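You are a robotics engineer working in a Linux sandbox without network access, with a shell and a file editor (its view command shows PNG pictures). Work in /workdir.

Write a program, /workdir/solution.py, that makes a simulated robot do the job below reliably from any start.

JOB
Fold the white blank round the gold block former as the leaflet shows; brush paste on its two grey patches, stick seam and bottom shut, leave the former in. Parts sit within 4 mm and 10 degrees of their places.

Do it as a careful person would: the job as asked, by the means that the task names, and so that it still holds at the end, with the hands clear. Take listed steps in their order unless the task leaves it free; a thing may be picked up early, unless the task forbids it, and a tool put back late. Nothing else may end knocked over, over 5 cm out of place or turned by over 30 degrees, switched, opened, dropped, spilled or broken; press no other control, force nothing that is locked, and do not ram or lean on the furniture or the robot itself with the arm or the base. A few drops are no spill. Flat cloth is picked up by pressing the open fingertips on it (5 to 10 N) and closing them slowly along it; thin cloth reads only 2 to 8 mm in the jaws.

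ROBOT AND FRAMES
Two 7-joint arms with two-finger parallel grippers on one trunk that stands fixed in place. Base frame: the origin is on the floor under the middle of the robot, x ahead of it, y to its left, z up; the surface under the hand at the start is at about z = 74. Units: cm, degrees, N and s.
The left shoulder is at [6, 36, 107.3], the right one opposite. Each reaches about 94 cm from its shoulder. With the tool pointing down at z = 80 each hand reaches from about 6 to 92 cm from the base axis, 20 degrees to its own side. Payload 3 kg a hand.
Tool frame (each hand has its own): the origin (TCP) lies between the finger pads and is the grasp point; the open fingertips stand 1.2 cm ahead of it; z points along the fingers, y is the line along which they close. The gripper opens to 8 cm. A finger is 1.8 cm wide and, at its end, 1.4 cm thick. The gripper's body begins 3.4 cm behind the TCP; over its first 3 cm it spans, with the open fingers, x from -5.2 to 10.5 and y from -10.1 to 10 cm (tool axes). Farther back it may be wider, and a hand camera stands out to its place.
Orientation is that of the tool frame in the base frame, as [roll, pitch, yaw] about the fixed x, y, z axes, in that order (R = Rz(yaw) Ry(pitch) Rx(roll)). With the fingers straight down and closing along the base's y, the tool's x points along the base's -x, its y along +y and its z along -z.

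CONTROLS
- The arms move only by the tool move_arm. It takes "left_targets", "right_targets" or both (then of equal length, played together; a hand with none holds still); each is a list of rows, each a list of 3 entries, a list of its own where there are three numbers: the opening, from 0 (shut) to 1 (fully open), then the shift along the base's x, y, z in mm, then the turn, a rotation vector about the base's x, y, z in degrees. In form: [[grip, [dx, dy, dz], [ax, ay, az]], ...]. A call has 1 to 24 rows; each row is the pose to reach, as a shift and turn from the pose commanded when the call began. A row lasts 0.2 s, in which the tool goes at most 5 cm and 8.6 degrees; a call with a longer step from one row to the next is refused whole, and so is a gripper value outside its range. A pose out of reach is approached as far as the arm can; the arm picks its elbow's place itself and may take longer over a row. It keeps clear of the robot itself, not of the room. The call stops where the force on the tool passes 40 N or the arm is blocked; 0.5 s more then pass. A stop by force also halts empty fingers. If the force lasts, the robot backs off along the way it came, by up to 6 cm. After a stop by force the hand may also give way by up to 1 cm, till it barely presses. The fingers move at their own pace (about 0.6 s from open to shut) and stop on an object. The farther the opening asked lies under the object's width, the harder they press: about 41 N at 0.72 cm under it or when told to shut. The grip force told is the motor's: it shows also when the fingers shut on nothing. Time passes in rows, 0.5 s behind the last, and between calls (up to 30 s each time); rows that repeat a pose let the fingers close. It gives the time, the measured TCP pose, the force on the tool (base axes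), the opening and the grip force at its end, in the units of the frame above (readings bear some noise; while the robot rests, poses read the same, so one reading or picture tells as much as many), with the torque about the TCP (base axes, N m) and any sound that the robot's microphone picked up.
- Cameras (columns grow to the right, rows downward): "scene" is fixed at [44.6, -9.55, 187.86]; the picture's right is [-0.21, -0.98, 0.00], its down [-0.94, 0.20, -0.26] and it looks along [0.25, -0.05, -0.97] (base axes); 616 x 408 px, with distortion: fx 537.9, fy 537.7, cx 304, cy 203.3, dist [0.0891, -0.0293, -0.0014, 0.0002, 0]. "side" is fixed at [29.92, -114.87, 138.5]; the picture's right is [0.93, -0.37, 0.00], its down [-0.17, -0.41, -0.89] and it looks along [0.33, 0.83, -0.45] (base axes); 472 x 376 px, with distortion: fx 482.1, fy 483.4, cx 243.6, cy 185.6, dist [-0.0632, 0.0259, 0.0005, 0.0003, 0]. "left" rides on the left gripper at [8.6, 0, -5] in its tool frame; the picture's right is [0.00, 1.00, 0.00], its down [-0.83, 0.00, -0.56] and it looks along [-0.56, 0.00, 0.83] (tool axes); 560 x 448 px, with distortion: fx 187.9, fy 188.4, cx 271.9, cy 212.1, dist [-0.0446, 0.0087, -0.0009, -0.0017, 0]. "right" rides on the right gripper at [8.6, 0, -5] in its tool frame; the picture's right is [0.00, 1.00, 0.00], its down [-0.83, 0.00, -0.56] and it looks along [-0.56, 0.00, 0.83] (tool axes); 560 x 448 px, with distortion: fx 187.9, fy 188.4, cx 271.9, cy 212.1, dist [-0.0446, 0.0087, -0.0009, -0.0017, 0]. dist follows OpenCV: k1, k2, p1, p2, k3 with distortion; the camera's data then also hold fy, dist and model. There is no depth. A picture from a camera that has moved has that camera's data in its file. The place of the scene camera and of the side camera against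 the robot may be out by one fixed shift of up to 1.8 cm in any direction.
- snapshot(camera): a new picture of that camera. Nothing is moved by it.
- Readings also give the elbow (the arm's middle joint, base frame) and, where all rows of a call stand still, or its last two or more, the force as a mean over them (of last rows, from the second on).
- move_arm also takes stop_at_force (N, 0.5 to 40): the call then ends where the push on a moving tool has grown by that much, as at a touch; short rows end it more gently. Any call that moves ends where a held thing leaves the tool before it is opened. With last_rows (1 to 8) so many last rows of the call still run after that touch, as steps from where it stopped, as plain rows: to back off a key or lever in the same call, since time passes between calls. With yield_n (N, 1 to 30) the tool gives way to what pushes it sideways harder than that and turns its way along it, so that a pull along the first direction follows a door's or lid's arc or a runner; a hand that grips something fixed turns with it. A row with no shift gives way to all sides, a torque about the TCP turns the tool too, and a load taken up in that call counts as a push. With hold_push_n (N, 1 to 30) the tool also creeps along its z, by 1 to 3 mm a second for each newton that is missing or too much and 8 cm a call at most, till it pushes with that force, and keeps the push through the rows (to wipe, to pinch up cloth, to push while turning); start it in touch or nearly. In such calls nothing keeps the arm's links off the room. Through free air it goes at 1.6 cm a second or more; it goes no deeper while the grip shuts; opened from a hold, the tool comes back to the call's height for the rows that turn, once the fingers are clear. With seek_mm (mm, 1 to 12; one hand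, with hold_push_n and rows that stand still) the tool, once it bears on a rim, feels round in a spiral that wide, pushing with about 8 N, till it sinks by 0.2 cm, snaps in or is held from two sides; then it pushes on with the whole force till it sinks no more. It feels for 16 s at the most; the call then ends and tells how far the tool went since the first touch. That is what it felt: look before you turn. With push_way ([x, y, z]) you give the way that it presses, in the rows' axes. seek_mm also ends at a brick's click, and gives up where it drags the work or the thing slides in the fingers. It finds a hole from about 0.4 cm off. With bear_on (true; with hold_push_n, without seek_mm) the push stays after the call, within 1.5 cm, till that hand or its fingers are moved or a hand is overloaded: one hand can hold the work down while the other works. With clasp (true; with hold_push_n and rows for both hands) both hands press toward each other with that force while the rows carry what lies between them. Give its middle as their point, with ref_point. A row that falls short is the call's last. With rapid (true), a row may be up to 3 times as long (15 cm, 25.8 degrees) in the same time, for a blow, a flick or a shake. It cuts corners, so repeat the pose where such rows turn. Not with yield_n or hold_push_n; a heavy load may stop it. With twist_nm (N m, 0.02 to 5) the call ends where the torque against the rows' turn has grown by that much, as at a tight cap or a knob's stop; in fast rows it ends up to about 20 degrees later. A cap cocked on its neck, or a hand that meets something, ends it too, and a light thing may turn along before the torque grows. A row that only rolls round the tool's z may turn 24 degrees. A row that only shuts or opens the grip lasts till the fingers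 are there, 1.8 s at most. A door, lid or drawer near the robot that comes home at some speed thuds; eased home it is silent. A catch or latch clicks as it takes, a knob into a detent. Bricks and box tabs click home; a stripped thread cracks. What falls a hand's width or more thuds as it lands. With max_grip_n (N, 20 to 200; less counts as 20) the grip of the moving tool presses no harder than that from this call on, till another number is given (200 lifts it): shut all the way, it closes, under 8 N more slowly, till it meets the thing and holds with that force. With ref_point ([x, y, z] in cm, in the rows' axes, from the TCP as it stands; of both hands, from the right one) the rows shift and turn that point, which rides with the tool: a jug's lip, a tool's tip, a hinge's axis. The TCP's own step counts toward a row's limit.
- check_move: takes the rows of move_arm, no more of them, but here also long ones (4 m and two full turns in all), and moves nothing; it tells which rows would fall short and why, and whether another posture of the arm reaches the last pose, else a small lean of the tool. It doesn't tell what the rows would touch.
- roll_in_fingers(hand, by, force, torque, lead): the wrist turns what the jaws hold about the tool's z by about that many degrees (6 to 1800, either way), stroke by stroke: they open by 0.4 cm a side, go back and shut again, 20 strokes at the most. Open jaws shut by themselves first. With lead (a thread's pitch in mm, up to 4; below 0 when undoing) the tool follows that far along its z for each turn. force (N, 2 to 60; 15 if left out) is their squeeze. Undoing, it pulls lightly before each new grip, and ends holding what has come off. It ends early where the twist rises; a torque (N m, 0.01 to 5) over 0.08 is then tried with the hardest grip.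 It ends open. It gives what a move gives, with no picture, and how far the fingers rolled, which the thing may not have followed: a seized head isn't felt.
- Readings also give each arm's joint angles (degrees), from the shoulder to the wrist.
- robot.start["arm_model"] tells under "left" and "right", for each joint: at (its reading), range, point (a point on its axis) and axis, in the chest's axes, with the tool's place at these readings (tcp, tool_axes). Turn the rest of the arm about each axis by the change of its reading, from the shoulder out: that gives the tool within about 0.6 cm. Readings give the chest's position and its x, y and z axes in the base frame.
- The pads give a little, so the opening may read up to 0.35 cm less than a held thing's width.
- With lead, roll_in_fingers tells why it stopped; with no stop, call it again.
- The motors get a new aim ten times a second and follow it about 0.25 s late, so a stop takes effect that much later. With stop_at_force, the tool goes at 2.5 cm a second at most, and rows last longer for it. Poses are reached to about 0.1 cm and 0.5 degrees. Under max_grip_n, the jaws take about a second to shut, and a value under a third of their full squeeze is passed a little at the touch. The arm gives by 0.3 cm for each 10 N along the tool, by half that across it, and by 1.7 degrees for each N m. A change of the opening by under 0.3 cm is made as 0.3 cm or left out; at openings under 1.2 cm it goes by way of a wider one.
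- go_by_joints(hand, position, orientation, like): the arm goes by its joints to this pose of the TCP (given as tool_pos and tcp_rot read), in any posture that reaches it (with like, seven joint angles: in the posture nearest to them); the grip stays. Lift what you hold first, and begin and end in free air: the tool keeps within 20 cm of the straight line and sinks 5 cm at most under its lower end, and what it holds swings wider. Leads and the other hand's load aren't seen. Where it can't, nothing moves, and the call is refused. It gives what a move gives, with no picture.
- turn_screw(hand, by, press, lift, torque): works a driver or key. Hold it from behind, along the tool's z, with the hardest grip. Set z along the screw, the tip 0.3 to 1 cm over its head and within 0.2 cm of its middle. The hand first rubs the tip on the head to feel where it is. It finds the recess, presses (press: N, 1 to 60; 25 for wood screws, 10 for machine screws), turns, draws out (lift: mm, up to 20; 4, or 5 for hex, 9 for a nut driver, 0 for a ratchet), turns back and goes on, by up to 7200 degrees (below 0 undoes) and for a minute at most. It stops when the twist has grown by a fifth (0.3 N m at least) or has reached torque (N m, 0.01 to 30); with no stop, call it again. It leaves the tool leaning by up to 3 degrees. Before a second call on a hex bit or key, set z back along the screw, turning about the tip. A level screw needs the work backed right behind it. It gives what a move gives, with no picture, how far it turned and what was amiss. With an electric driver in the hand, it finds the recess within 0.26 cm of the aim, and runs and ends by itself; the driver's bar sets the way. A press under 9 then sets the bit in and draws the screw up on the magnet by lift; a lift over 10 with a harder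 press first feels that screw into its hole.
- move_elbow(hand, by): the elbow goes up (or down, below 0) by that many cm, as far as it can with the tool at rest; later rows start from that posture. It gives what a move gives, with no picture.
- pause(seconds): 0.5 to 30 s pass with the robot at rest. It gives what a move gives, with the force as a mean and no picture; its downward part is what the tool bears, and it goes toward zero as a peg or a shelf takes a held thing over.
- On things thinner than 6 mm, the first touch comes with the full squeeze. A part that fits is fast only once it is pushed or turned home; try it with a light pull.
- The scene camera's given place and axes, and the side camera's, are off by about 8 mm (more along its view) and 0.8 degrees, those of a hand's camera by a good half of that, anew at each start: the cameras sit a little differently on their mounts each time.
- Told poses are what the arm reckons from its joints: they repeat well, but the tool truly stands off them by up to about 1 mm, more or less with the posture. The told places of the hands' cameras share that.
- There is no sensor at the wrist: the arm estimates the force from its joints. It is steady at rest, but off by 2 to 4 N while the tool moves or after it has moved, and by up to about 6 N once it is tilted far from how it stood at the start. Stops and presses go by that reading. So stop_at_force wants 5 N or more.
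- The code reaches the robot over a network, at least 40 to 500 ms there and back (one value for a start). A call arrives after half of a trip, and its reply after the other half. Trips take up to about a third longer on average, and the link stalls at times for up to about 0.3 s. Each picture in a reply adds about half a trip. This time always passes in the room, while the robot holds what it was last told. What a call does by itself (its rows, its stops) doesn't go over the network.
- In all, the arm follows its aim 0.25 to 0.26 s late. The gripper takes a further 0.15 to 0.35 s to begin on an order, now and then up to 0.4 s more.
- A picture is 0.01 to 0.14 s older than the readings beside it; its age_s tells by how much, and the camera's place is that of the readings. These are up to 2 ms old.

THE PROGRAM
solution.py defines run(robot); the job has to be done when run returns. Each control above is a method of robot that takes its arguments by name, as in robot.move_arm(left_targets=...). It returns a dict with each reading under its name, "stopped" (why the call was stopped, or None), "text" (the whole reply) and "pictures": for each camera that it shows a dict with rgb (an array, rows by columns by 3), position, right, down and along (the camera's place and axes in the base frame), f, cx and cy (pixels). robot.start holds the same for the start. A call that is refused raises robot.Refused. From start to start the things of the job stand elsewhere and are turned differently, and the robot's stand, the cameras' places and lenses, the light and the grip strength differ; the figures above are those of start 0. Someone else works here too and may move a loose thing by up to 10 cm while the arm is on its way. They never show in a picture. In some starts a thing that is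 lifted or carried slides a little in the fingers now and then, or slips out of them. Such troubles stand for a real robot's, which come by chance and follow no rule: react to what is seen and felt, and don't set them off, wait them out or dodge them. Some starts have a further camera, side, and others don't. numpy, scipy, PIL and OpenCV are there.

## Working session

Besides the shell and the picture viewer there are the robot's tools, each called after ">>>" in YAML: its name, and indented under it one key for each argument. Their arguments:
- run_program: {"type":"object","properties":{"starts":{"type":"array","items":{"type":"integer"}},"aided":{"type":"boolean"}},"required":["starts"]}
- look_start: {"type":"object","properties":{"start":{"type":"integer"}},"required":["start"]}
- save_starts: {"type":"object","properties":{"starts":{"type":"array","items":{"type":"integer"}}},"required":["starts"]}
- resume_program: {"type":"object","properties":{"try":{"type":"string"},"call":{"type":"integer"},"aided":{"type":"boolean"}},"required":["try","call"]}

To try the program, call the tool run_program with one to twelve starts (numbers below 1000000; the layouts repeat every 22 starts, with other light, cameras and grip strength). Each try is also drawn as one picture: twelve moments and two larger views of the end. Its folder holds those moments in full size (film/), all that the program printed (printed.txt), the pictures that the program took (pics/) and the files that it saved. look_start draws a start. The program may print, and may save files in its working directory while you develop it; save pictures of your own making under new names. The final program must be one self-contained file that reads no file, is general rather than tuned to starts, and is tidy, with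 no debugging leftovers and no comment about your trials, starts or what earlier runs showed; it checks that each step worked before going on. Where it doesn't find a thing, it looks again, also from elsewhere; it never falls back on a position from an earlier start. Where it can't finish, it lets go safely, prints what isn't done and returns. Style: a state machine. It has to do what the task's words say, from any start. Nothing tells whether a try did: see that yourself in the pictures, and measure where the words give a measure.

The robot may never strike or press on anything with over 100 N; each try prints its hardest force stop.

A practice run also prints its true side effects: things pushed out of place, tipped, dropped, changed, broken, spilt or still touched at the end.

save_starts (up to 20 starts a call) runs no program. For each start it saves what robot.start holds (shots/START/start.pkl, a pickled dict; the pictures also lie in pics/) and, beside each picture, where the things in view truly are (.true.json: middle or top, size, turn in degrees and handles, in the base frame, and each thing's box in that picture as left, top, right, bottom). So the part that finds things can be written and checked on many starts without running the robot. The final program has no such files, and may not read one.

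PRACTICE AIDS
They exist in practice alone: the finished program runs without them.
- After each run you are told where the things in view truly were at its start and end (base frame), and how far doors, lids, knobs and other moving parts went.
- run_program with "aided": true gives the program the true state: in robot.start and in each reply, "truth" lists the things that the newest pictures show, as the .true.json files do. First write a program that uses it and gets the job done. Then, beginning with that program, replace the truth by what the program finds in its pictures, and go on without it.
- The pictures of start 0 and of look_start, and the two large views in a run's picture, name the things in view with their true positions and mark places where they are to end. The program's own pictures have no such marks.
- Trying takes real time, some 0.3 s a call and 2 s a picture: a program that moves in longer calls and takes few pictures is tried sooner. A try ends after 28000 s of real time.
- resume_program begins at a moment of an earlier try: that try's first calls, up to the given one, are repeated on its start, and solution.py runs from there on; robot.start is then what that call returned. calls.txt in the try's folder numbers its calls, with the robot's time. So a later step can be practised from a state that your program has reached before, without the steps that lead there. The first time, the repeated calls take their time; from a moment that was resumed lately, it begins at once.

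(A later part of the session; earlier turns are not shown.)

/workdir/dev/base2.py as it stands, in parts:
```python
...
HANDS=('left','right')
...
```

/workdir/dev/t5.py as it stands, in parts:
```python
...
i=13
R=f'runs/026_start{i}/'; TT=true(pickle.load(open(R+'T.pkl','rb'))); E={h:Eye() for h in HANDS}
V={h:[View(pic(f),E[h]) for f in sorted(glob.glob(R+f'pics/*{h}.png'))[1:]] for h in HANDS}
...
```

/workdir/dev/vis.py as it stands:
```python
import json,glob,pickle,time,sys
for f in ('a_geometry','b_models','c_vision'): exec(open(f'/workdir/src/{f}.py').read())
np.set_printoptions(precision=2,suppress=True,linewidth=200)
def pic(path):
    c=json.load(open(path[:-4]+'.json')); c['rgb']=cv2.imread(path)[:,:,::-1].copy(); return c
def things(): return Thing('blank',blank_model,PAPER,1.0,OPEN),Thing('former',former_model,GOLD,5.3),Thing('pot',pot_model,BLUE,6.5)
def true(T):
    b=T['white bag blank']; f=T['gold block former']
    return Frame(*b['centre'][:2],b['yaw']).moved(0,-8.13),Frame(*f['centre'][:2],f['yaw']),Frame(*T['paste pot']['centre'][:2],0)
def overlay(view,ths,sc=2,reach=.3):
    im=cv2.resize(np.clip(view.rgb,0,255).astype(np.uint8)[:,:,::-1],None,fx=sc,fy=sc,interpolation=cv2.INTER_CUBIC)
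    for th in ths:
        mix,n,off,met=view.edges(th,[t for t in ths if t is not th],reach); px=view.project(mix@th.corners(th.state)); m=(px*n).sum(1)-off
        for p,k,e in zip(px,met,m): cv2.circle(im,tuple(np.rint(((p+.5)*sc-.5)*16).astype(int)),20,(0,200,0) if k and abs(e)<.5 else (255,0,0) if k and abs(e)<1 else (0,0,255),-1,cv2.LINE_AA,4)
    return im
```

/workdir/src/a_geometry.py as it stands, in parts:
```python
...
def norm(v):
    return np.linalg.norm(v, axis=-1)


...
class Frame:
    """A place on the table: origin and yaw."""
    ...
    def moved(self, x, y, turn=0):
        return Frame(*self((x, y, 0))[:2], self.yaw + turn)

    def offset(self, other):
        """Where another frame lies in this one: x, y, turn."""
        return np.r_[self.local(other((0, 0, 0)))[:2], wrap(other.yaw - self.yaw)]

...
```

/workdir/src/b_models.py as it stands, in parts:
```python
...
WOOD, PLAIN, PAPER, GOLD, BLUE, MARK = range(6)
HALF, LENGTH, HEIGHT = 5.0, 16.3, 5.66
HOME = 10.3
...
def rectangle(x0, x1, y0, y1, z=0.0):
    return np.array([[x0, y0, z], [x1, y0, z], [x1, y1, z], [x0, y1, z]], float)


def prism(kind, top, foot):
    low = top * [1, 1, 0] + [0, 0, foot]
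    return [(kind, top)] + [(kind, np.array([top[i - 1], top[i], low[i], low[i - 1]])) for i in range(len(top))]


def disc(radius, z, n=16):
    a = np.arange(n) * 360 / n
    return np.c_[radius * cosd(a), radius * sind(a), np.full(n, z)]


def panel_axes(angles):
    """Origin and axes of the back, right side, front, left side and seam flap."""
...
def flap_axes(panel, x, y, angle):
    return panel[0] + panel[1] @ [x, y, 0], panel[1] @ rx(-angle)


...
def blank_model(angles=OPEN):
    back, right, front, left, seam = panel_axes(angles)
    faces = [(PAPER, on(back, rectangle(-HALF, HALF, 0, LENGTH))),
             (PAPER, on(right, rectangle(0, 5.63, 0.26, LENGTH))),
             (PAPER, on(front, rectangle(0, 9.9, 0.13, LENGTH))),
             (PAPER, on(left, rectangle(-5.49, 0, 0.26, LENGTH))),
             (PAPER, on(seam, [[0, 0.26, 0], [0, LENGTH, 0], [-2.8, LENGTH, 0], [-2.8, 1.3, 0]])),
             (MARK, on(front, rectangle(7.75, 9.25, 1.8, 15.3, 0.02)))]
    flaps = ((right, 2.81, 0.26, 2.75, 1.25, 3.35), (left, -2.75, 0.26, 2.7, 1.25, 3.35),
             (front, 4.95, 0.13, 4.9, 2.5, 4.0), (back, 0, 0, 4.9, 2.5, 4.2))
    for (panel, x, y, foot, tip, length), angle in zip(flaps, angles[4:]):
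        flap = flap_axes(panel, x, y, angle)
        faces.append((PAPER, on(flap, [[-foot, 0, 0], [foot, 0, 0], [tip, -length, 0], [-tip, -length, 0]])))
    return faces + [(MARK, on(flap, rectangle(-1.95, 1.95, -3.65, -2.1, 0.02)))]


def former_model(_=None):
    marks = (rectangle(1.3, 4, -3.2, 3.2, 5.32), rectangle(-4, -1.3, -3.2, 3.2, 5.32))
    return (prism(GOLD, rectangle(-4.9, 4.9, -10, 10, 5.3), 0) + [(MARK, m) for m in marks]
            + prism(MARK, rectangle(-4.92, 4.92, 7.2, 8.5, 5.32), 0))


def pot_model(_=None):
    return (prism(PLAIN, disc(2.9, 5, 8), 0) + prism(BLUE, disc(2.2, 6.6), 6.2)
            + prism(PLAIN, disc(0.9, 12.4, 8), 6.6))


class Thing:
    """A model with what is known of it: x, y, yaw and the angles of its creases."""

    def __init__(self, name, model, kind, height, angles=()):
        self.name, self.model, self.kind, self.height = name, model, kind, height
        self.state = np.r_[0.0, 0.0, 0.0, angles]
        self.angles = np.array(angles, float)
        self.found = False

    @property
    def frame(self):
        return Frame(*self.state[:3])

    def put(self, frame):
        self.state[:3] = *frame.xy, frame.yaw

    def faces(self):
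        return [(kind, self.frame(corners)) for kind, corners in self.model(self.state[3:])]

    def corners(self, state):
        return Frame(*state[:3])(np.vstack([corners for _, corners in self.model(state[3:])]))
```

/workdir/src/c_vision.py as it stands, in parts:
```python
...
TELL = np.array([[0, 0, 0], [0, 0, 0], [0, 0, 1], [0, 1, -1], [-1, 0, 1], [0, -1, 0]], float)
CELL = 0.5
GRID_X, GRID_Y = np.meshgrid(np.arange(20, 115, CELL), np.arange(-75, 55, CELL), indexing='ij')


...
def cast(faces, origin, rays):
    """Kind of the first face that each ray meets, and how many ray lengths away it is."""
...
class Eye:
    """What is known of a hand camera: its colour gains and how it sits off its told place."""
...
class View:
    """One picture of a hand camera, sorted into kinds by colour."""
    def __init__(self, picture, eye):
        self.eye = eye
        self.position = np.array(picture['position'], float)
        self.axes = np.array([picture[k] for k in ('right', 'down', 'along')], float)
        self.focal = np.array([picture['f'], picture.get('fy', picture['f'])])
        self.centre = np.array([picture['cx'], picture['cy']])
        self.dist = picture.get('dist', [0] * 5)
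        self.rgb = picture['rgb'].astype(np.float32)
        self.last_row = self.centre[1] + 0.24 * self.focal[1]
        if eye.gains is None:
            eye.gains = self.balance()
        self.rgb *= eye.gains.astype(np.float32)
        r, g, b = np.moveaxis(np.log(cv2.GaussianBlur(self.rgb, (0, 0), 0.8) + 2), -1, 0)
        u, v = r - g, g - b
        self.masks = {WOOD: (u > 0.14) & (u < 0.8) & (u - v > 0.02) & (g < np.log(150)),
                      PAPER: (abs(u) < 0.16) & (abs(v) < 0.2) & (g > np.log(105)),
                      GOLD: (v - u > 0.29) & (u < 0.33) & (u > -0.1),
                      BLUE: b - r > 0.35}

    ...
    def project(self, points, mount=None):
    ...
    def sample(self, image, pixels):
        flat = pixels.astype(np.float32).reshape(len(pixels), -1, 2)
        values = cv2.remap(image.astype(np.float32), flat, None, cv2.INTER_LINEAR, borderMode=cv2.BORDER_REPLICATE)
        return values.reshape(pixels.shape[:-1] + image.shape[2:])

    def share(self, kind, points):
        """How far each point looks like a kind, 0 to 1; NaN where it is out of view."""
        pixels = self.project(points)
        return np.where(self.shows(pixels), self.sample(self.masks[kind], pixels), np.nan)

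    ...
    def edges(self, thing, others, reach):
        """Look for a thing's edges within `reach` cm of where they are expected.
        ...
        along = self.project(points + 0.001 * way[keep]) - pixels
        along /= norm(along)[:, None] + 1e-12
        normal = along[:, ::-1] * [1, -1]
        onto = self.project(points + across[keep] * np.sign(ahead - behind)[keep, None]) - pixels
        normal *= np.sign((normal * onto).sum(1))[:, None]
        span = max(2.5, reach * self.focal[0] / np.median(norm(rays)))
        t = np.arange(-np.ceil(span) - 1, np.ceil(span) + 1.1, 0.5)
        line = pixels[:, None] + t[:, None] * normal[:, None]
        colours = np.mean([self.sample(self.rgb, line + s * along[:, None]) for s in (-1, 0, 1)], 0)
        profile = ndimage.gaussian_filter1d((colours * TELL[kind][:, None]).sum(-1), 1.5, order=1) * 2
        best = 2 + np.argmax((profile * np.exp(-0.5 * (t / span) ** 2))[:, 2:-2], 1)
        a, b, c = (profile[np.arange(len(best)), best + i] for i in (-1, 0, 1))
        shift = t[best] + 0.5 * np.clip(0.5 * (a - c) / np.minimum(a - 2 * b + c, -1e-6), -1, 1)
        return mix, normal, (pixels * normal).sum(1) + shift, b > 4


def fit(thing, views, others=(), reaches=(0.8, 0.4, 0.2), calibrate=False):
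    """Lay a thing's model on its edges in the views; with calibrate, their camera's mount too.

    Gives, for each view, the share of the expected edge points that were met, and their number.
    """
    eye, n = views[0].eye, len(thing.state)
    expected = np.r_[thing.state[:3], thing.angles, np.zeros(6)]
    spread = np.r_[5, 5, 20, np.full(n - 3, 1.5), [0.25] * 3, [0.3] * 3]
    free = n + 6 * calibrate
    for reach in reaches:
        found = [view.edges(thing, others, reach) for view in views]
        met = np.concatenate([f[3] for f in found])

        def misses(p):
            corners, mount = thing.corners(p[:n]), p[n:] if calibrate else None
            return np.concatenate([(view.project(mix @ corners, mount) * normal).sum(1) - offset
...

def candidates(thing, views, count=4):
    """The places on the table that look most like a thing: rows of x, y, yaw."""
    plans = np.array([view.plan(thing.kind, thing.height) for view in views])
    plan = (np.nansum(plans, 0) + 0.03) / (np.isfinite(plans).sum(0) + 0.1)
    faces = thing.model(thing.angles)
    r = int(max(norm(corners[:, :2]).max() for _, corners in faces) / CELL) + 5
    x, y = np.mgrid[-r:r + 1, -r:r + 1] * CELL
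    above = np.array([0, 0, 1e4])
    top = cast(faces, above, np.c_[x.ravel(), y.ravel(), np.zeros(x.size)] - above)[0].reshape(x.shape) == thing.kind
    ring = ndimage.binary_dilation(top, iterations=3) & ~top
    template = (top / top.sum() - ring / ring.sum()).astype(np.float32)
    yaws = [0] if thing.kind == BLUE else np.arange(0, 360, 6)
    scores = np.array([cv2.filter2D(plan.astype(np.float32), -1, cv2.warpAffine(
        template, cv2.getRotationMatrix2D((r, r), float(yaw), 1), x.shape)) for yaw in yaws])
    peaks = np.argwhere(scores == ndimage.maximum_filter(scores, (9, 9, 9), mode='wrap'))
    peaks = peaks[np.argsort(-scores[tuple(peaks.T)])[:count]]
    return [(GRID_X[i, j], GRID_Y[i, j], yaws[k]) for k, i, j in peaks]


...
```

View /workdir/pics/m1.png

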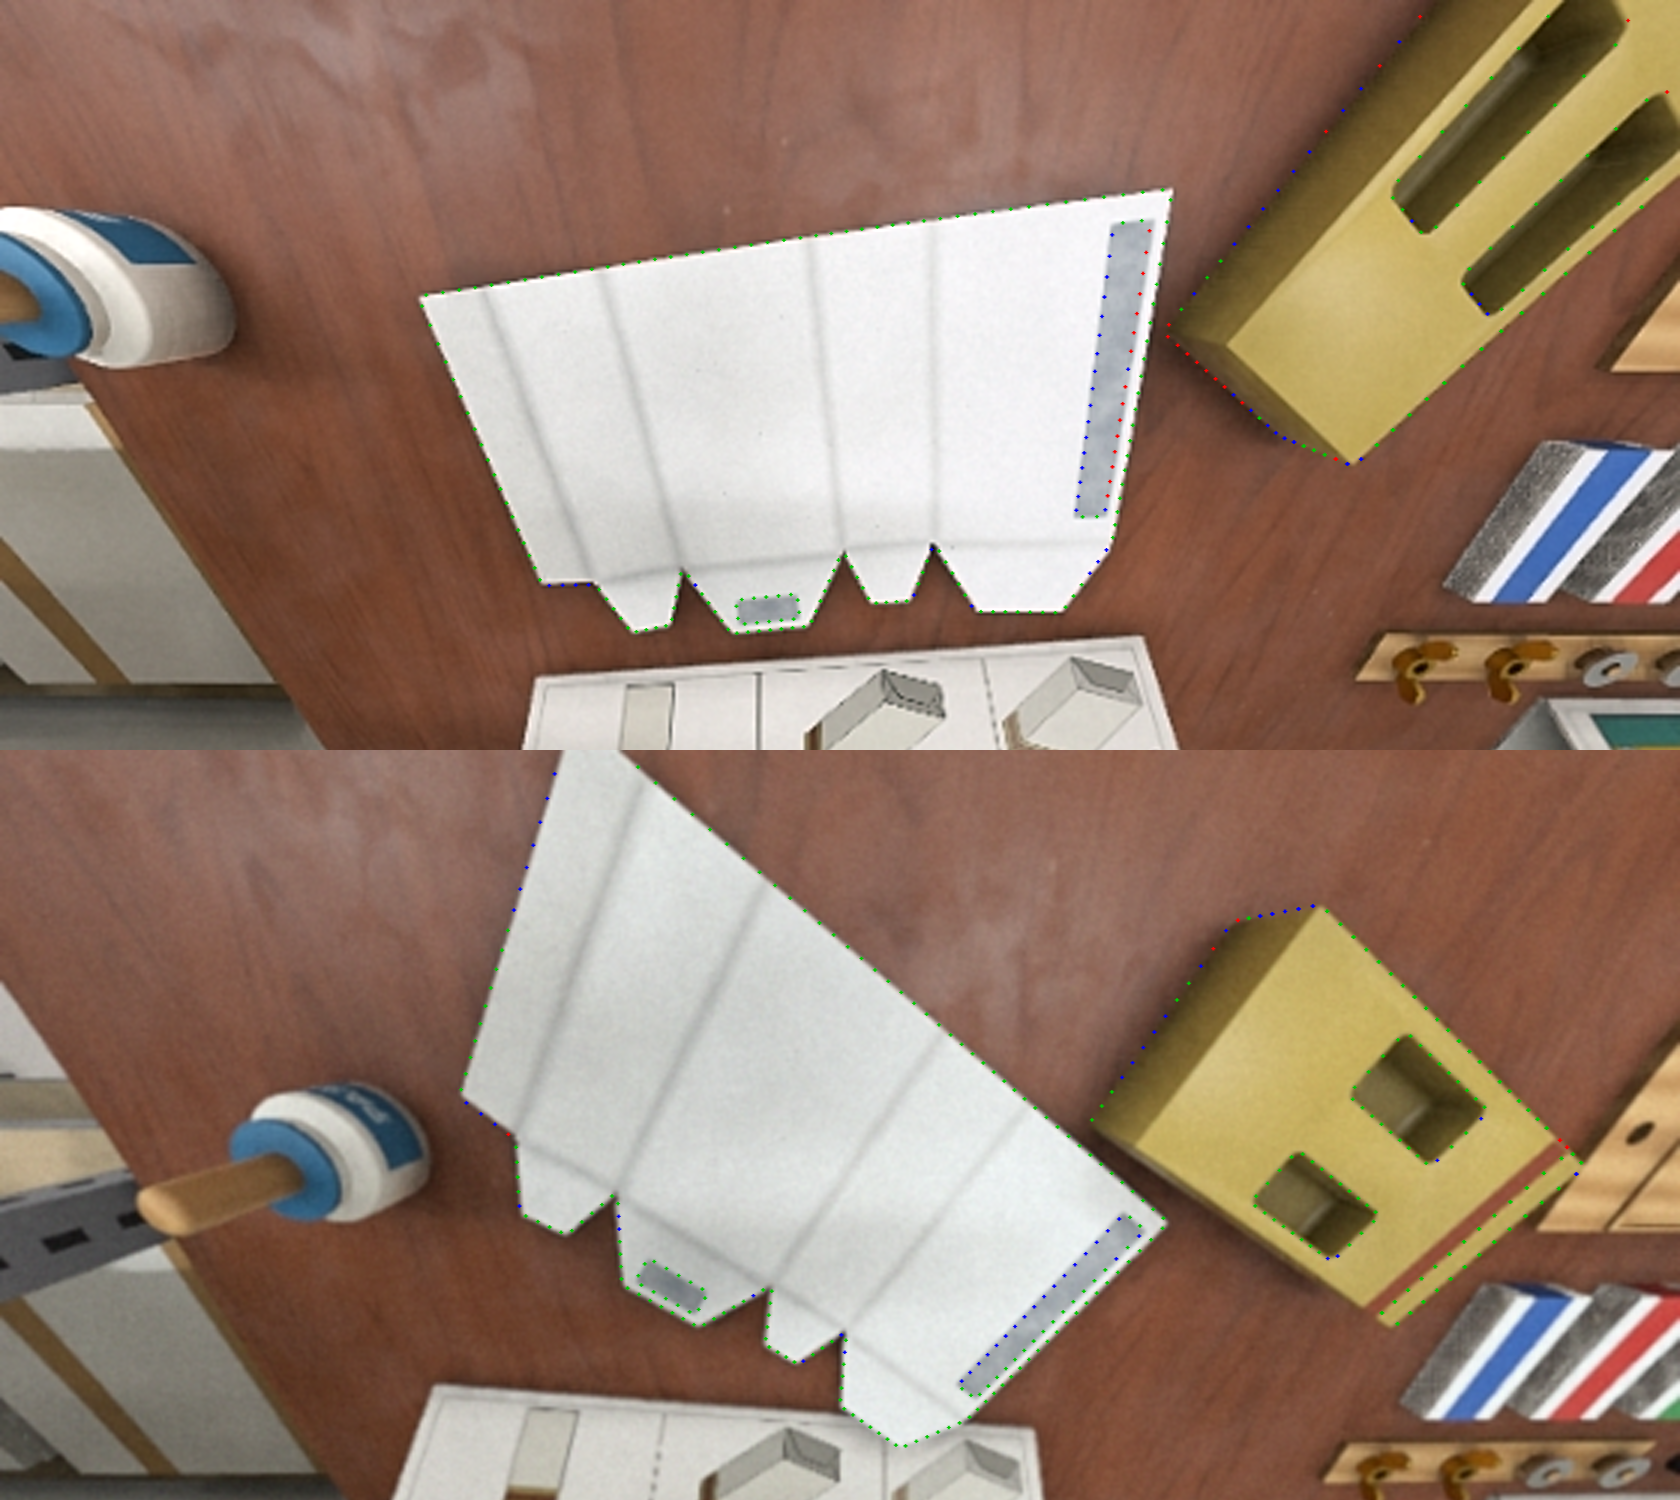

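```bash
cd /workdir; cat > dev/shape.py <<'E'
from vis import *
from scipy.optimize import least_squares
S0=dict(L=16.3,wr=5.63,wf=9.9,wl=5.49,ws=2.8,sy0=.26,sy1=1.3,sy2=16.3,p0=7.75,p1=9.25,p2=1.8,p3=15.3,tf=2.75,tt=1.25,tl=3.35,lf=2.7,lt=1.25,if_=4.9,it=2.5,il=4.0,of=4.9,ot=2.5,ol=4.2,q=1.95,q0=3.65,q1=2.1,grow=0.)
def mk(s):
  def model(angles=OPEN):
    back, right, front, left, seam = panel_axes(angles); L=s['L']
    faces = [(PAPER, on(back, rectangle(-HALF, HALF, 0, L))),(PAPER, on(right, rectangle(0, 5.63, 0.26, L))),(PAPER, on(front, rectangle(0, s['wf'], 0.13, L))),(PAPER, on(left, rectangle(-5.49, 0, 0.26, L))),
             (PAPER, on(seam, [[0, s['sy0'], 0], [0, L, 0], [-s['ws'], s['sy2'], 0], [-s['ws'], s['sy1'], 0]])),(MARK, on(front, rectangle(s['p0'],s['p1'],s['p2'],s['p3'], 0.02)))]
    flaps = ((right, 2.81, 0.26, s['tf'],s['tt'],s['tl']), (left, -2.75, 0.26, s['lf'],s['lt'],s['tl']),(front, 4.95, 0.13, s['if_'],s['it'],s['il']), (back, 0, 0, s['of'],s['ot'],s['ol']))
    for (panel, x, y, foot, tip, length), angle in zip(flaps, angles[4:]):
        flap = flap_axes(panel, x, y, angle)
        faces.append((PAPER, on(flap, [[-foot, 0, 0], [foot, 0, 0], [tip, -length, 0], [-tip, -length, 0]])))
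    return faces + [(MARK, on(flap, rectangle(-s['q'], s['q'], -s['q0'], -s['q1'], 0.02)))]
  return model
D=[]
for i in (0,1,2,3,4,5,7,8,9,10,12,13):
    R=f'runs/026_start{i}/'; TT=true(pickle.load(open(R+'T.pkl','rb'))); e=Eye()
    V=[View(pic(f),e) for f in sorted(glob.glob(R+'pics/*right.png'))[1:5]]
    B,F,P=things(); B.put(TT[0]); F.put(TT[1]); fit(B,V,[F],(1.5,.8,.4,.2),True); B.state[3:]=OPEN; D.append((B,F,V,TT))
K=list(S0); s=dict(S0)
for it in range(3):
    for B,F,V,TT in D: B.model=mk(s)
    E=[[v.edges(B,[F],.25) for v in V] for B,F,V,TT in D]
    def res(p):
        s=dict(zip(K,p)); C=np.vstack([c for _,c in mk(s)(OPEN)]); out=[]
        for k,((B,F,V,TT),ee) in enumerate(zip(D,E)):
            q=p[len(K)+9*k:][:9]; c=Frame(*q[:3])(C)
            out+=[(((v.project(m@c,q[3:])*n).sum(1)-o)+s['grow']*(abs(m[:,20:24].sum(1)+m[:,-4:].sum(1))<.5))*met for v,(m,n,o,met) in zip(V,ee)]+[q[3:]*.5]
        return np.concatenate(out)
    p=np.r_[[s[k] for k in K],np.concatenate([np.r_[B.state[:3],V[0].eye.mount] for B,F,V,TT in D])]
    r=least_squares(res,p,loss='cauchy',f_scale=.3,max_nfev=6); p=r.x; s=dict(zip(K,p))
    for k,(B,F,V,TT) in enumerate(D): q=p[len(K)+9*k:][:9]; B.state[:3]=q[:3]; V[0].eye.mount=q[3:]
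    print({k:round(v,2) for k,v in s.items()},np.median(abs(r.fun)))
for B,F,V,TT in D: print(TT[0].moved(0,8.13).offset(B.frame.moved(0,8.13)),V[0].eye.mount)
E
time python3 dev/shape.py | sed 's/np.float64//g'
```

```text
{'L': (16.3), 'wr': (5.63), 'wf': (9.9), 'wl': (5.49), 'ws': (2.8), 'sy0': (0.26), 'sy1': (1.3), 'sy2': (16.3), 'p0': (7.75), 'p1': (9.25), 'p2': (1.8), 'p3': (15.3), 'tf': (2.75), 'tt': (1.25), 'tl': (3.35), 'lf': (2.7), 'lt': (1.25), 'if_': (4.9), 'it': (2.5), 'il': (4.0), 'of': (4.9), 'ot': (2.5), 'ol': (4.2), 'q': (1.95), 'q0': (3.65), 'q1': (2.1), 'grow': (0.0)} 0.20091348462386804
{'L': (16.3), 'wr': (5.63), 'wf': (9.9), 'wl': (5.49), 'ws': (2.8), 'sy0': (0.26), 'sy1': (1.3), 'sy2': (16.3), 'p0': (7.75), 'p1': (9.25), 'p2': (1.8), 'p3': (15.3), 'tf': (2.75), 'tt': (1.25), 'tl': (3.35), 'lf': (2.7), 'lt': (1.25), 'if_': (4.9), 'it': (2.5), 'il': (4.0), 'of': (4.9), 'ot': (2.5), 'ol': (4.2), 'q': (1.95), 'q0': (3.65), 'q1': (2.1), 'grow': (0.0)} 0.20091348462386804
{'L': (16.3), 'wr': (5.63), 'wf': (9.9), 'wl': (5.49), 'ws': (2.8), 'sy0': (0.26), 'sy1': (1.3), 'sy2': (16.3), 'p0': (7.75), 'p1': (9.25), 'p2': (1.8), 'p3': (15.3), 'tf': (2.75), 'tt': (1.25), 'tl': (3.35), 'lf': (2.7), 'lt': (1.25), 'if_': (4.9), 'it': (2.5), 'il': (4.0), 'of': (4.9), 'ot': (2.5), 'ol': (4.2), 'q': (1.95), 'q0': (3.65), 'q1': (2.1), 'grow': (0.0)} 0.20091348462386804
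[-0.02 -0.04  0.16] [-0.03  0.3  -0.17  0.31 -0.07 -0.03]
[-0.07 -0.04 -0.1 ] [ 0.55 -0.17  0.46  0.17  0.09  0.11]
[-0.   -0.08 -0.04] [ 0.05 -0.35 -0.44 -0.13 -0.32  0.23]
[-0.05 -0.06  0.04] [ 0.12  0.02  0.24  0.28  0.14 -0.43]
[-0.05 -0.04  0.46] [-0.22 -0.06 -0.   -0.11 -0.54  0.24]
[ 0.03 -0.07  0.43] [-0.43  0.09 -0.16 -0.24  0.05 -0.1 ]
[-0.02 -0.03 -0.33] [-0.02 -0.47  0.92  0.18 -0.09  0.33]
[ 0.03 -0.09 -0.55] [ 0.27 -0.15  1.32 -0.13  0.46  0.15]
[-0.12  0.09 -0.12] [ 0.03  0.13  0.34  0.43  0.12 -0.33]
[ 0.02 -0.03  0.23] [ 0.49 -0.29  0.07 -0.62 -0.42 -0.38]
[0.11 0.   0.42] [-0.26  0.54 -0.31  0.32  0.21 -0.17]
[0.01 0.09 0.16] [-0.14 -0.49 -0.62 -0.05  0.06 -0.16]
real	0m6.570s
user	0m7.266s
sys	0m0.270s
```

```bash
cd /workdir; python3 - <<'E'
s=open('dev/shape.py').read()
s=s.replace("r=least_squares(res,p,loss='cauchy',f_scale=.3,max_nfev=6); p=r.x; s=dict(zip(K,p))","""m=res(p); J=np.array([res(p+.01*d)-m for d in np.eye(len(p))]).T/.01; st=np.zeros(len(p))
    for _ in range(8): w=1/(1+((m+J@st)/.5)**2); st=-np.linalg.solve(J.T*w@J+.01*np.eye(len(p)),J.T*w@m)
    p=p+st; s=dict(zip(K,p))""").replace("np.median(abs(r.fun))","np.median(abs(m+J@st))").replace("print({k:round(v,2) for k,v in s.items()},","print(' '.join('%s=%.2f'%kv for kv in s.items()),")
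open('dev/shape.py','w').write(s)
E
python3 dev/shape.py
```

```text
L=16.25 wr=5.63 wf=9.86 wl=5.49 ws=2.76 sy0=0.52 sy1=1.51 sy2=16.25 p0=7.62 p1=9.37 p2=1.76 p3=15.30 tf=2.62 tt=1.15 tl=3.33 lf=2.65 lt=1.14 if_=4.99 it=2.40 il=3.94 of=4.97 ot=2.40 ol=4.15 q=1.93 q0=3.65 q1=2.16 grow=-0.42 0.10538844419242777
L=16.25 wr=5.63 wf=9.86 wl=5.49 ws=2.76 sy0=0.52 sy1=1.51 sy2=16.26 p0=7.62 p1=9.37 p2=1.76 p3=15.30 tf=2.63 tt=1.14 tl=3.34 lf=2.65 lt=1.14 if_=4.99 it=2.40 il=3.94 of=4.97 ot=2.40 ol=4.16 q=1.93 q0=3.65 q1=2.17 grow=-0.42 0.1029100361013158
L=16.25 wr=5.63 wf=9.86 wl=5.49 ws=2.76 sy0=0.52 sy1=1.51 sy2=16.26 p0=7.62 p1=9.37 p2=1.76 p3=15.30 tf=2.63 tt=1.14 tl=3.34 lf=2.65 lt=1.14 if_=4.99 it=2.40 il=3.94 of=4.97 ot=2.40 ol=4.16 q=1.93 q0=3.65 q1=2.17 grow=-0.42 0.10326062200279001
[-0.03 -0.04  0.15] [-0.02  0.24 -0.22  0.45 -0.03 -0.08]
[-0.05 -0.05  0.04] [ 0.55 -0.26  0.4   0.38  0.05  0.23]
[ 0.   -0.08  0.03] [ 0.06 -0.38 -0.48 -0.03 -0.3   0.29]
[-0.04 -0.06  0.09] [ 0.12 -0.02  0.22  0.37  0.14 -0.4 ]
[-0.04 -0.04  0.43] [-0.28 -0.1  -0.03 -0.02 -0.6   0.13]
[ 0.02 -0.08  0.42] [-0.45  0.1  -0.23 -0.17  0.04 -0.18]
[-0.02 -0.04 -0.19] [-0.03 -0.53  0.87  0.34 -0.11  0.43]
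[ 0.02 -0.09 -0.5 ] [ 0.34 -0.2   1.23  0.03  0.57  0.2 ]
[-0.12  0.08 -0.03] [ 0.05  0.1   0.3   0.53  0.11 -0.23]
[ 0.05 -0.04  0.31] [ 0.54 -0.35  0.05 -0.48 -0.38 -0.25]
[ 0.1  -0.01  0.51] [-0.28  0.47 -0.39  0.5   0.18 -0.14]
[0.02 0.09 0.08] [-0.16 -0.53 -0.67  0.05  0.07 -0.27]
```

```bash
cd /workdir; python3 - <<'E'
s=open('src/c_vision.py').read()
s=s.replace("""        self.rgb *= eye.gains.astype(np.float32)
""","""        self.rgb = np.minimum(self.rgb * eye.gains, 255 * eye.gains.min()).astype(np.float32)
        self.light = 128 * (self.rgb / 128) ** GAMMA
""").replace("self.sample(self.rgb, line","self.sample(self.light, line").replace("CELL = 0.5\n","CELL = 0.5\nGAMMA = 2.0\n").replace("[0.25] * 3, [0.3] * 3]","0.3, 0.3, 0.6, [0.3] * 3]")
open('src/c_vision.py','w').write(s)
E
python3 dev/shape.py | sed -n 3,15p
```

```text
L=16.23 wr=5.63 wf=9.86 wl=5.49 ws=2.76 sy0=0.50 sy1=1.49 sy2=16.24 p0=7.61 p1=9.38 p2=1.73 p3=15.29 tf=2.64 tt=1.14 tl=3.35 lf=2.66 lt=1.13 if_=5.00 it=2.40 il=3.96 of=4.98 ot=2.40 ol=4.17 q=1.94 q0=3.67 q1=2.17 grow=-0.18 0.10465298704584511
[-0.02 -0.03  0.14] [-0.02  0.24 -0.23  0.47 -0.03 -0.1 ]
[-0.05 -0.03  0.02] [ 0.53 -0.24  0.44  0.33  0.03  0.2 ]
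[ 0.   -0.07  0.02] [ 0.06 -0.38 -0.48 -0.04 -0.3   0.27]
[-0.05 -0.05  0.11] [ 0.12 -0.03  0.23  0.38  0.14 -0.4 ]
[-0.04 -0.03  0.44] [-0.29 -0.1  -0.01 -0.04 -0.61  0.12]
[ 0.03 -0.06  0.39] [-0.45  0.09 -0.27 -0.14  0.06 -0.21]
[-0.02 -0.03 -0.16] [-0.03 -0.54  0.86  0.36 -0.13  0.45]
[ 0.02 -0.08 -0.51] [ 0.34 -0.19  1.21  0.03  0.57  0.19]
[-0.12  0.1  -0.03] [ 0.05  0.12  0.3   0.5   0.11 -0.22]
[ 0.05 -0.02  0.33] [ 0.53 -0.35  0.07 -0.5  -0.4  -0.24]
[0.1  0.01 0.51] [-0.29  0.47 -0.38  0.48  0.17 -0.15]
[0.03 0.12 0.11] [-0.14 -0.5  -0.63 -0.02  0.07 -0.22]
```

```bash
cd /workdir; python3 - <<'E'
s=open('src/b_models.py').read()
s=s.replace("5.0, 16.3, 5.66","5.0, 16.25, 5.66").replace("rectangle(0, 9.9, 0.13","rectangle(0, 9.88, 0.13")
s=s.replace("[[0, 0.26, 0], [0, LENGTH, 0], [-2.8, LENGTH, 0], [-2.8, 1.3, 0]]","[[0, 0.5, 0], [0, LENGTH, 0], [-2.78, LENGTH, 0], [-2.78, 1.5, 0]]")
s=s.replace("rectangle(7.75, 9.25, 1.8, 15.3, 0.02)","rectangle(7.6, 9.38, 1.75, 15.3, 0.02)")
s=s.replace("0.26, 2.75, 1.25, 3.35","0.26, 2.65, 1.15, 3.36").replace("0.26, 2.7, 1.25, 3.35","0.26, 2.65, 1.15, 3.36").replace("4.9, 2.5, 4.0","4.95, 2.4, 3.97").replace("4.9, 2.5, 4.2","5, 2.4, 4.18").replace("-3.65, -2.1,","-3.67, -2.15,")
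s=s.replace("""    return [(kind, top)] + [(kind, np.array""","""    return [(kind, top)] + [(side, np.array""").replace("def prism(kind, top, foot):","def prism(kind, side, top, foot):")
a=s.index("def former_model"); b=s.index("class Thing")
s=s[:a]+'''def former_model(_=None):
    marks = (rectangle(1.3, 4, -3.2, 3.2, 5.31), rectangle(-4, -1.3, -3.2, 3.2, 5.31), BAND)
    return prism(GOLD, PLAIN, rectangle(-4.9, 4.9, -10, 10, 5.3), 0) + [(MARK, m) for m in marks]


def pot_model(_=None):
    return (prism(PLAIN, PLAIN, disc(2.7, 5, 8), 0) + prism(BLUE, BLUE, disc(2.2, 6.6), 6.2)
            + prism(PLAIN, PLAIN, disc(0.9, 12.4, 8), 6.6))


'''+s[b:]
s=s.replace("def former_model","BAND = rectangle(-4.9, 4.9, 7.2, 8.5, 5.31)\n\n\ndef former_model")
s=s.replace("kind, height, angles=()","kind, angles=()").replace("self.kind, self.height = name, model, kind, height","self.kind = name, model, kind")
open('src/b_models.py','w').write(s)
s=open('src/c_vision.py').read()
s=s.replace("GAMMA = 2.0\n","").replace("** GAMMA","** 2.2")
a=s.index("def candidates")
s=s[:a]+'''def mean_share(shares):
    """The mean over views of shares that may be out of view."""
    shares = np.array(shares)
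    return (np.nansum(shares, 0) + 0.03) / (np.isfinite(shares).sum(0) + 0.1)


def candidates(thing, views, count=4):
    """The places on the table that look most like a thing: rows of x, y, yaw."""
    faces = thing.model(thing.angles)
    r = int(max(norm(corners[:, :2]).max() for _, corners in faces) / CELL) + 5
    x, y = np.mgrid[-r:r + 1, -r:r + 1] * CELL
    above = np.array([0, 0, 1e4])
    kinds, depths = cast(faces, above, np.c_[x.ravel(), y.ravel(), np.zeros(x.size)] - above)
    top = kinds.reshape(x.shape) == thing.kind
    gap, nearest = ndimage.distance_transform_edt(~top, return_indices=True)
    ring = (gap > 0) & (gap < 3.5)
    heights = ((1 - depths) * above[2]).reshape(x.shape)[tuple(nearest)]
    yaws = [0] if thing.kind == BLUE else np.arange(0, 360, 6)
    turns = [cv2.getRotationMatrix2D((r, r), float(yaw), 1) for yaw in yaws]
    scores = 0
    for level in np.unique(heights[top] // 1):
        layer = heights // 1 == level
        plan = mean_share([view.plan(thing.kind, heights[layer & top].mean()) for view in views]).astype(np.float32)
        template = (layer * (top / top.sum() - ring / ring.sum())).astype(np.float32)
        scores = scores + np.array([cv2.filter2D(plan, -1, cv2.warpAffine(template, m, x.shape)) for m in turns])
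    peaks = np.argwhere(scores == ndimage.maximum_filter(scores, 9, mode='wrap'))
    peaks = peaks[np.argsort(-scores[tuple(peaks.T)])[:count]]
    return [(GRID_X[i, j], GRID_Y[i, j], yaws[k]) for k, i, j in peaks]


def search(thing, views, others=()):
    """Find a thing anywhere in the views. Gives the share of its edges that were met."""
    best, best_state = 0, thing.state.copy()
    for place in candidates(thing, views):
        thing.state = np.r_[place, thing.angles]
        for view in views:
            (share,), (number,) = fit(thing, [view], others, (2, 1.2, 0.6, 0.3))
            score = share * number / (number + 4)
            if score > best:
                best, best_state = score, thing.state.copy()
    thing.state = best_state
    if thing.kind == GOLD:
        band = np.c_[np.linspace(-4, 4, 9), np.tile(BAND.mean(0)[1:], (9, 1))]
        gold = [np.mean(mean_share([view.share(GOLD, thing.frame(band * [1, s, 1])) for view in views]))
                for s in (1, -1)]
        if gold[0] > gold[1]:
            thing.put(thing.frame.moved(0, 0, 180))
    return best
'''
open('src/c_vision.py','w').write(s)
s=open('dev/vis.py').read().replace("PAPER,1.0,","PAPER,").replace("GOLD,5.3","GOLD").replace("BLUE,6.5","BLUE"); open('dev/vis.py','w').write(s)
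E
cat > dev/t4.py <<'E'
from vis import *
for i in (0,1,2,3,4,5,7,8,9,10,12,13):
    R=f'runs/026_start{i}/'; TT=true(pickle.load(open(R+'T.pkl','rb'))); E={h:Eye() for h in HANDS}
    V={h:[View(pic(f),E[h]) for f in sorted(glob.glob(R+f'pics/*{h}.png'))[1:]] for h in HANDS}
    B,F,P=things(); t=time.time(); o='%2d '%i
    for th,tt in zip((B,F,P),TT):
        s=search(th,[V['left'][0],V['right'][0]]); o+='%.2f %.1f '%(s,norm(tt.offset(th.frame)*[1,1,.1]))
    o+='%.1fs '%(time.time()-t)
    s,n=fit(B,V['right'][:4],[F],(1.5,.8,.4,.2,.2),True); o+='B %s %.2f '%(TT[0].offset(B.frame),s.min())
    s,n=fit(F,V['right'][1:2],[B],(1.5,.8,.4,.2)); o+='F %s %.2f '%(TT[1].offset(F.frame),s.min())
    s,n=fit(P,V['right'][4:5],[],(1.5,.8,.4,.2)); o+='P %s %.2f '%(TT[2].offset(P.frame)[:2],s.min())
    s,n=fit(F,V['left'][:4],[B],(1.5,.8,.4,.2,.2),True); o+='FL %s %.2f '%(TT[1].offset(F.frame),s.min())
    print(o)
E
python3 dev/t4.py
```

```text
 0 0.95 1.0 0.95 1.3 0.93 2.4 1.7s B [-0.   -0.04  0.16] 1.00 F [-0.05 -0.08  0.05] 0.99 P [-0.05  0.08] 1.00 FL [-0.03 -0.16  0.06] 0.97 
 1 0.98 0.3 0.96 0.1 0.93 1.2 1.7s B [-0.06 -0.03 -0.04] 1.00 F [-0.06 -0.19  0.13] 0.98 P [-0.03  0.02] 0.94 FL [-0.   -0.12  0.39] 0.95 
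 2 0.98 0.6 0.94 0.7 0.93 1.3 1.7s B [-0.   -0.07 -0.02] 1.00 F [-0.06  0.18 -0.29] 0.99 P [-0.06  0.07] 1.00 FL [-0.14  0.2  -0.6 ] 0.94 
 3 0.98 0.6 0.94 1.0 0.86 0.3 1.7s B [-0.03 -0.07  0.15] 1.00 F [-0.02  0.31 -0.34] 0.95 P [-0.01  0.03] 0.83 FL [-0.06  0.15 -0.42] 0.95 
 4 0.98 0.3 0.93 18.3 0.89 1.1 1.8s B [ 0.02 -0.03  0.45] 1.00 F [   0.01   -2.74 -179.54] 0.85 P [0.03 0.11] 0.83 FL [   0.08   -2.98 -179.34] 0.62 
 5 0.98 0.6 0.96 0.7 0.85 0.7 1.8s B [ 0.08 -0.07  0.41] 1.00 F [ 0.06 -0.09  0.1 ] 0.99 P [-0.02  0.05] 0.96 FL [-0.05 -0.03 -0.12] 0.96 
 7 0.96 0.6 0.94 0.3 0.92 2.0 1.8s B [-0.06 -0.03 -0.27] 0.99 F [ 0.03 -0.06 -0.49] 0.97 P [-0.08  0.13] 1.00 FL [-0.13 -0.12 -0.6 ] 0.96 
 8 0.66 0.3 0.82 0.7 0.93 0.9 1.7s B [-0.07 -0.08 -0.54] 0.99 F [ 0.17 -0.03 -0.28] 1.00 P [-0.1   0.17] 1.00 FL [-0.05  0.1  -0.25] 0.95 
 9 0.98 0.8 0.93 0.9 0.86 1.5 1.7s B [-0.13  0.1  -0.09] 1.00 F [-0.07 -0.06 -0.5 ] 0.98 P [-0.11  0.06] 0.93 FL [ 0.1  -0.09 -0.78] 0.95 
10 0.97 1.0 0.96 0.9 0.93 1.7 1.8s B [ 0.09 -0.02  0.32] 1.00 F [-0.01  0.04  0.27] 0.89 P [0.03 0.22] 0.89 FL [-0.03  0.17 -0.12] 0.94 
12 0.97 0.4 0.93 0.3 0.93 0.8 1.8s B [0.16 0.01 0.44] 1.00 F [ 0.24 -0.03 -0.06] 0.99 P [-0.16  0.06] 0.98 FL [-0.   -0.2   0.26] 0.94 
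13 0.98 0.7 0.94 0.5 0.71 0.8 1.7s B [0.04 0.11 0.17] 0.99 F [-0.13  0.07 -0.11] 0.99 P [-0.12  0.15] 0.81 FL [-0.17  0.18  0.01] 0.95 
```

```bash
cd /workdir; cat > dev/shape2.py <<'E'
from vis import *
S0=dict(w=4.9,y0=-10,y1=10,a=1.3,b=4,c=-3.2,d=3.2,e=7.2,f=8.5)
def mk(s):
  def model(_=None):
    marks = (rectangle(s['a'],s['b'],s['c'],s['d'], 5.31), rectangle(-s['b'],-s['a'],s['c'],s['d'], 5.31), rectangle(-s['w'],s['w'],s['e'],s['f'],5.31))
    return prism(GOLD, PLAIN, rectangle(-s['w'],s['w'],s['y0'],s['y1'], 5.3), 0) + [(MARK, m) for m in marks]
  return model
D=[]
for i in (0,1,2,3,4,5,7,8,9,10,12,13):
    R=f'runs/026_start{i}/'; TT=true(pickle.load(open(R+'T.pkl','rb'))); e=Eye()
    V=[View(pic(f),e) for f in sorted(glob.glob(R+'pics/*left.png'))[2:5]]
    B,F,P=things(); B.put(TT[0]); F.put(TT[1]); fit(F,V,[B],(1.5,.8,.4,.2),True); D.append((B,F,V,TT))
K=list(S0); s=dict(S0)
for it in range(3):
    for B,F,V,TT in D: F.model=mk(s)
    E=[[v.edges(F,[B],.3) for v in V] for B,F,V,TT in D]
    def res(p):
        s=dict(zip(K,p)); C=np.vstack([c for _,c in mk(s)(OPEN)]); out=[[100*(s['y0']+s['y1'])]]
        for k,((B,F,V,TT),ee) in enumerate(zip(D,E)):
            q=p[len(K)+9*k:][:9]; c=Frame(*q[:3])(C)
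            out+=[(((v.project(m@c,q[3:])*n).sum(1)-o))*met for v,(m,n,o,met) in zip(V,ee)]+[q[3:]*.5]
        return np.concatenate(out)
    p=np.r_[[s[k] for k in K],np.concatenate([np.r_[F.state[:3],V[0].eye.mount] for B,F,V,TT in D])]
    m=res(p); J=np.array([res(p+.001*d)-m for d in np.eye(len(p))]).T/.001; st=np.zeros(len(p))
    for _ in range(8): w=1/(1+((m+J@st)/.5)**2); st=-np.linalg.solve(J.T*w@J+.01*np.eye(len(p)),J.T*w@m)
    p=p+st; s=dict(zip(K,p))
    for k,(B,F,V,TT) in enumerate(D): q=p[len(K)+9*k:][:9]; F.state[:3]=q[:3]; V[0].eye.mount=q[3:]
    print(' '.join('%s=%.2f'%kv for kv in s.items()),np.median(abs(m+J@st)))
for B,F,V,TT in D: print(TT[1].offset(F.frame),V[0].eye.mount)
E
python3 dev/shape2.py
```

```text
w=4.95 y0=-10.14 y1=10.14 a=1.29 b=4.11 c=-3.28 d=3.27 e=7.38 f=8.70 0.07635297190481594
w=4.95 y0=-10.14 y1=10.14 a=1.29 b=4.10 c=-3.27 d=3.27 e=7.38 f=8.70 0.0743537742898355
w=4.95 y0=-10.14 y1=10.14 a=1.29 b=4.11 c=-3.27 d=3.27 e=7.38 f=8.70 0.0738134421748996
[ 0.11 -0.24 -0.27] [ 0.16 -0.08 -0.32 -0.26 -0.24 -0.02]
[-0.   -0.15 -0.1 ] [ 0.18  0.03 -0.42  0.42  0.07  0.1 ]
[-0.16  0.13 -0.56] [0.29 0.19 0.16 0.22 0.15 0.31]
[-0.14  0.11 -0.94] [ 0.2  -0.07 -1.35  0.35 -0.58 -0.18]
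[ 0.12 -0.44  1.27] [ 0.25 -0.21 -0.35  0.1  -0.05  0.31]
[-0.14  0.04 -0.08] [-0.29  0.48 -0.5  -0.01  0.17 -0.11]
[-0.13 -0.14 -1.01] [ 0.1   0.12 -0.89  0.42  0.07  0.16]
[-0.05  0.07  5.44] [-0.15  0.15 -0.84  0.57 -2.74  4.94]
[ 0.09 -0.1  -0.51] [-0.1   0.26 -0.76  0.31 -0.13 -0.11]
[-0.03  0.15  1.02] [-0.14 -0.04 -0.04 -0.05 -1.24  0.31]
[-0.   -0.22  0.64] [-0.16  0.28 -0.07 -0.06 -0.42  0.23]
[-0.17  0.16  0.12] [ 0.31 -0.16 -0.18  0.63 -0.28  0.01]
```

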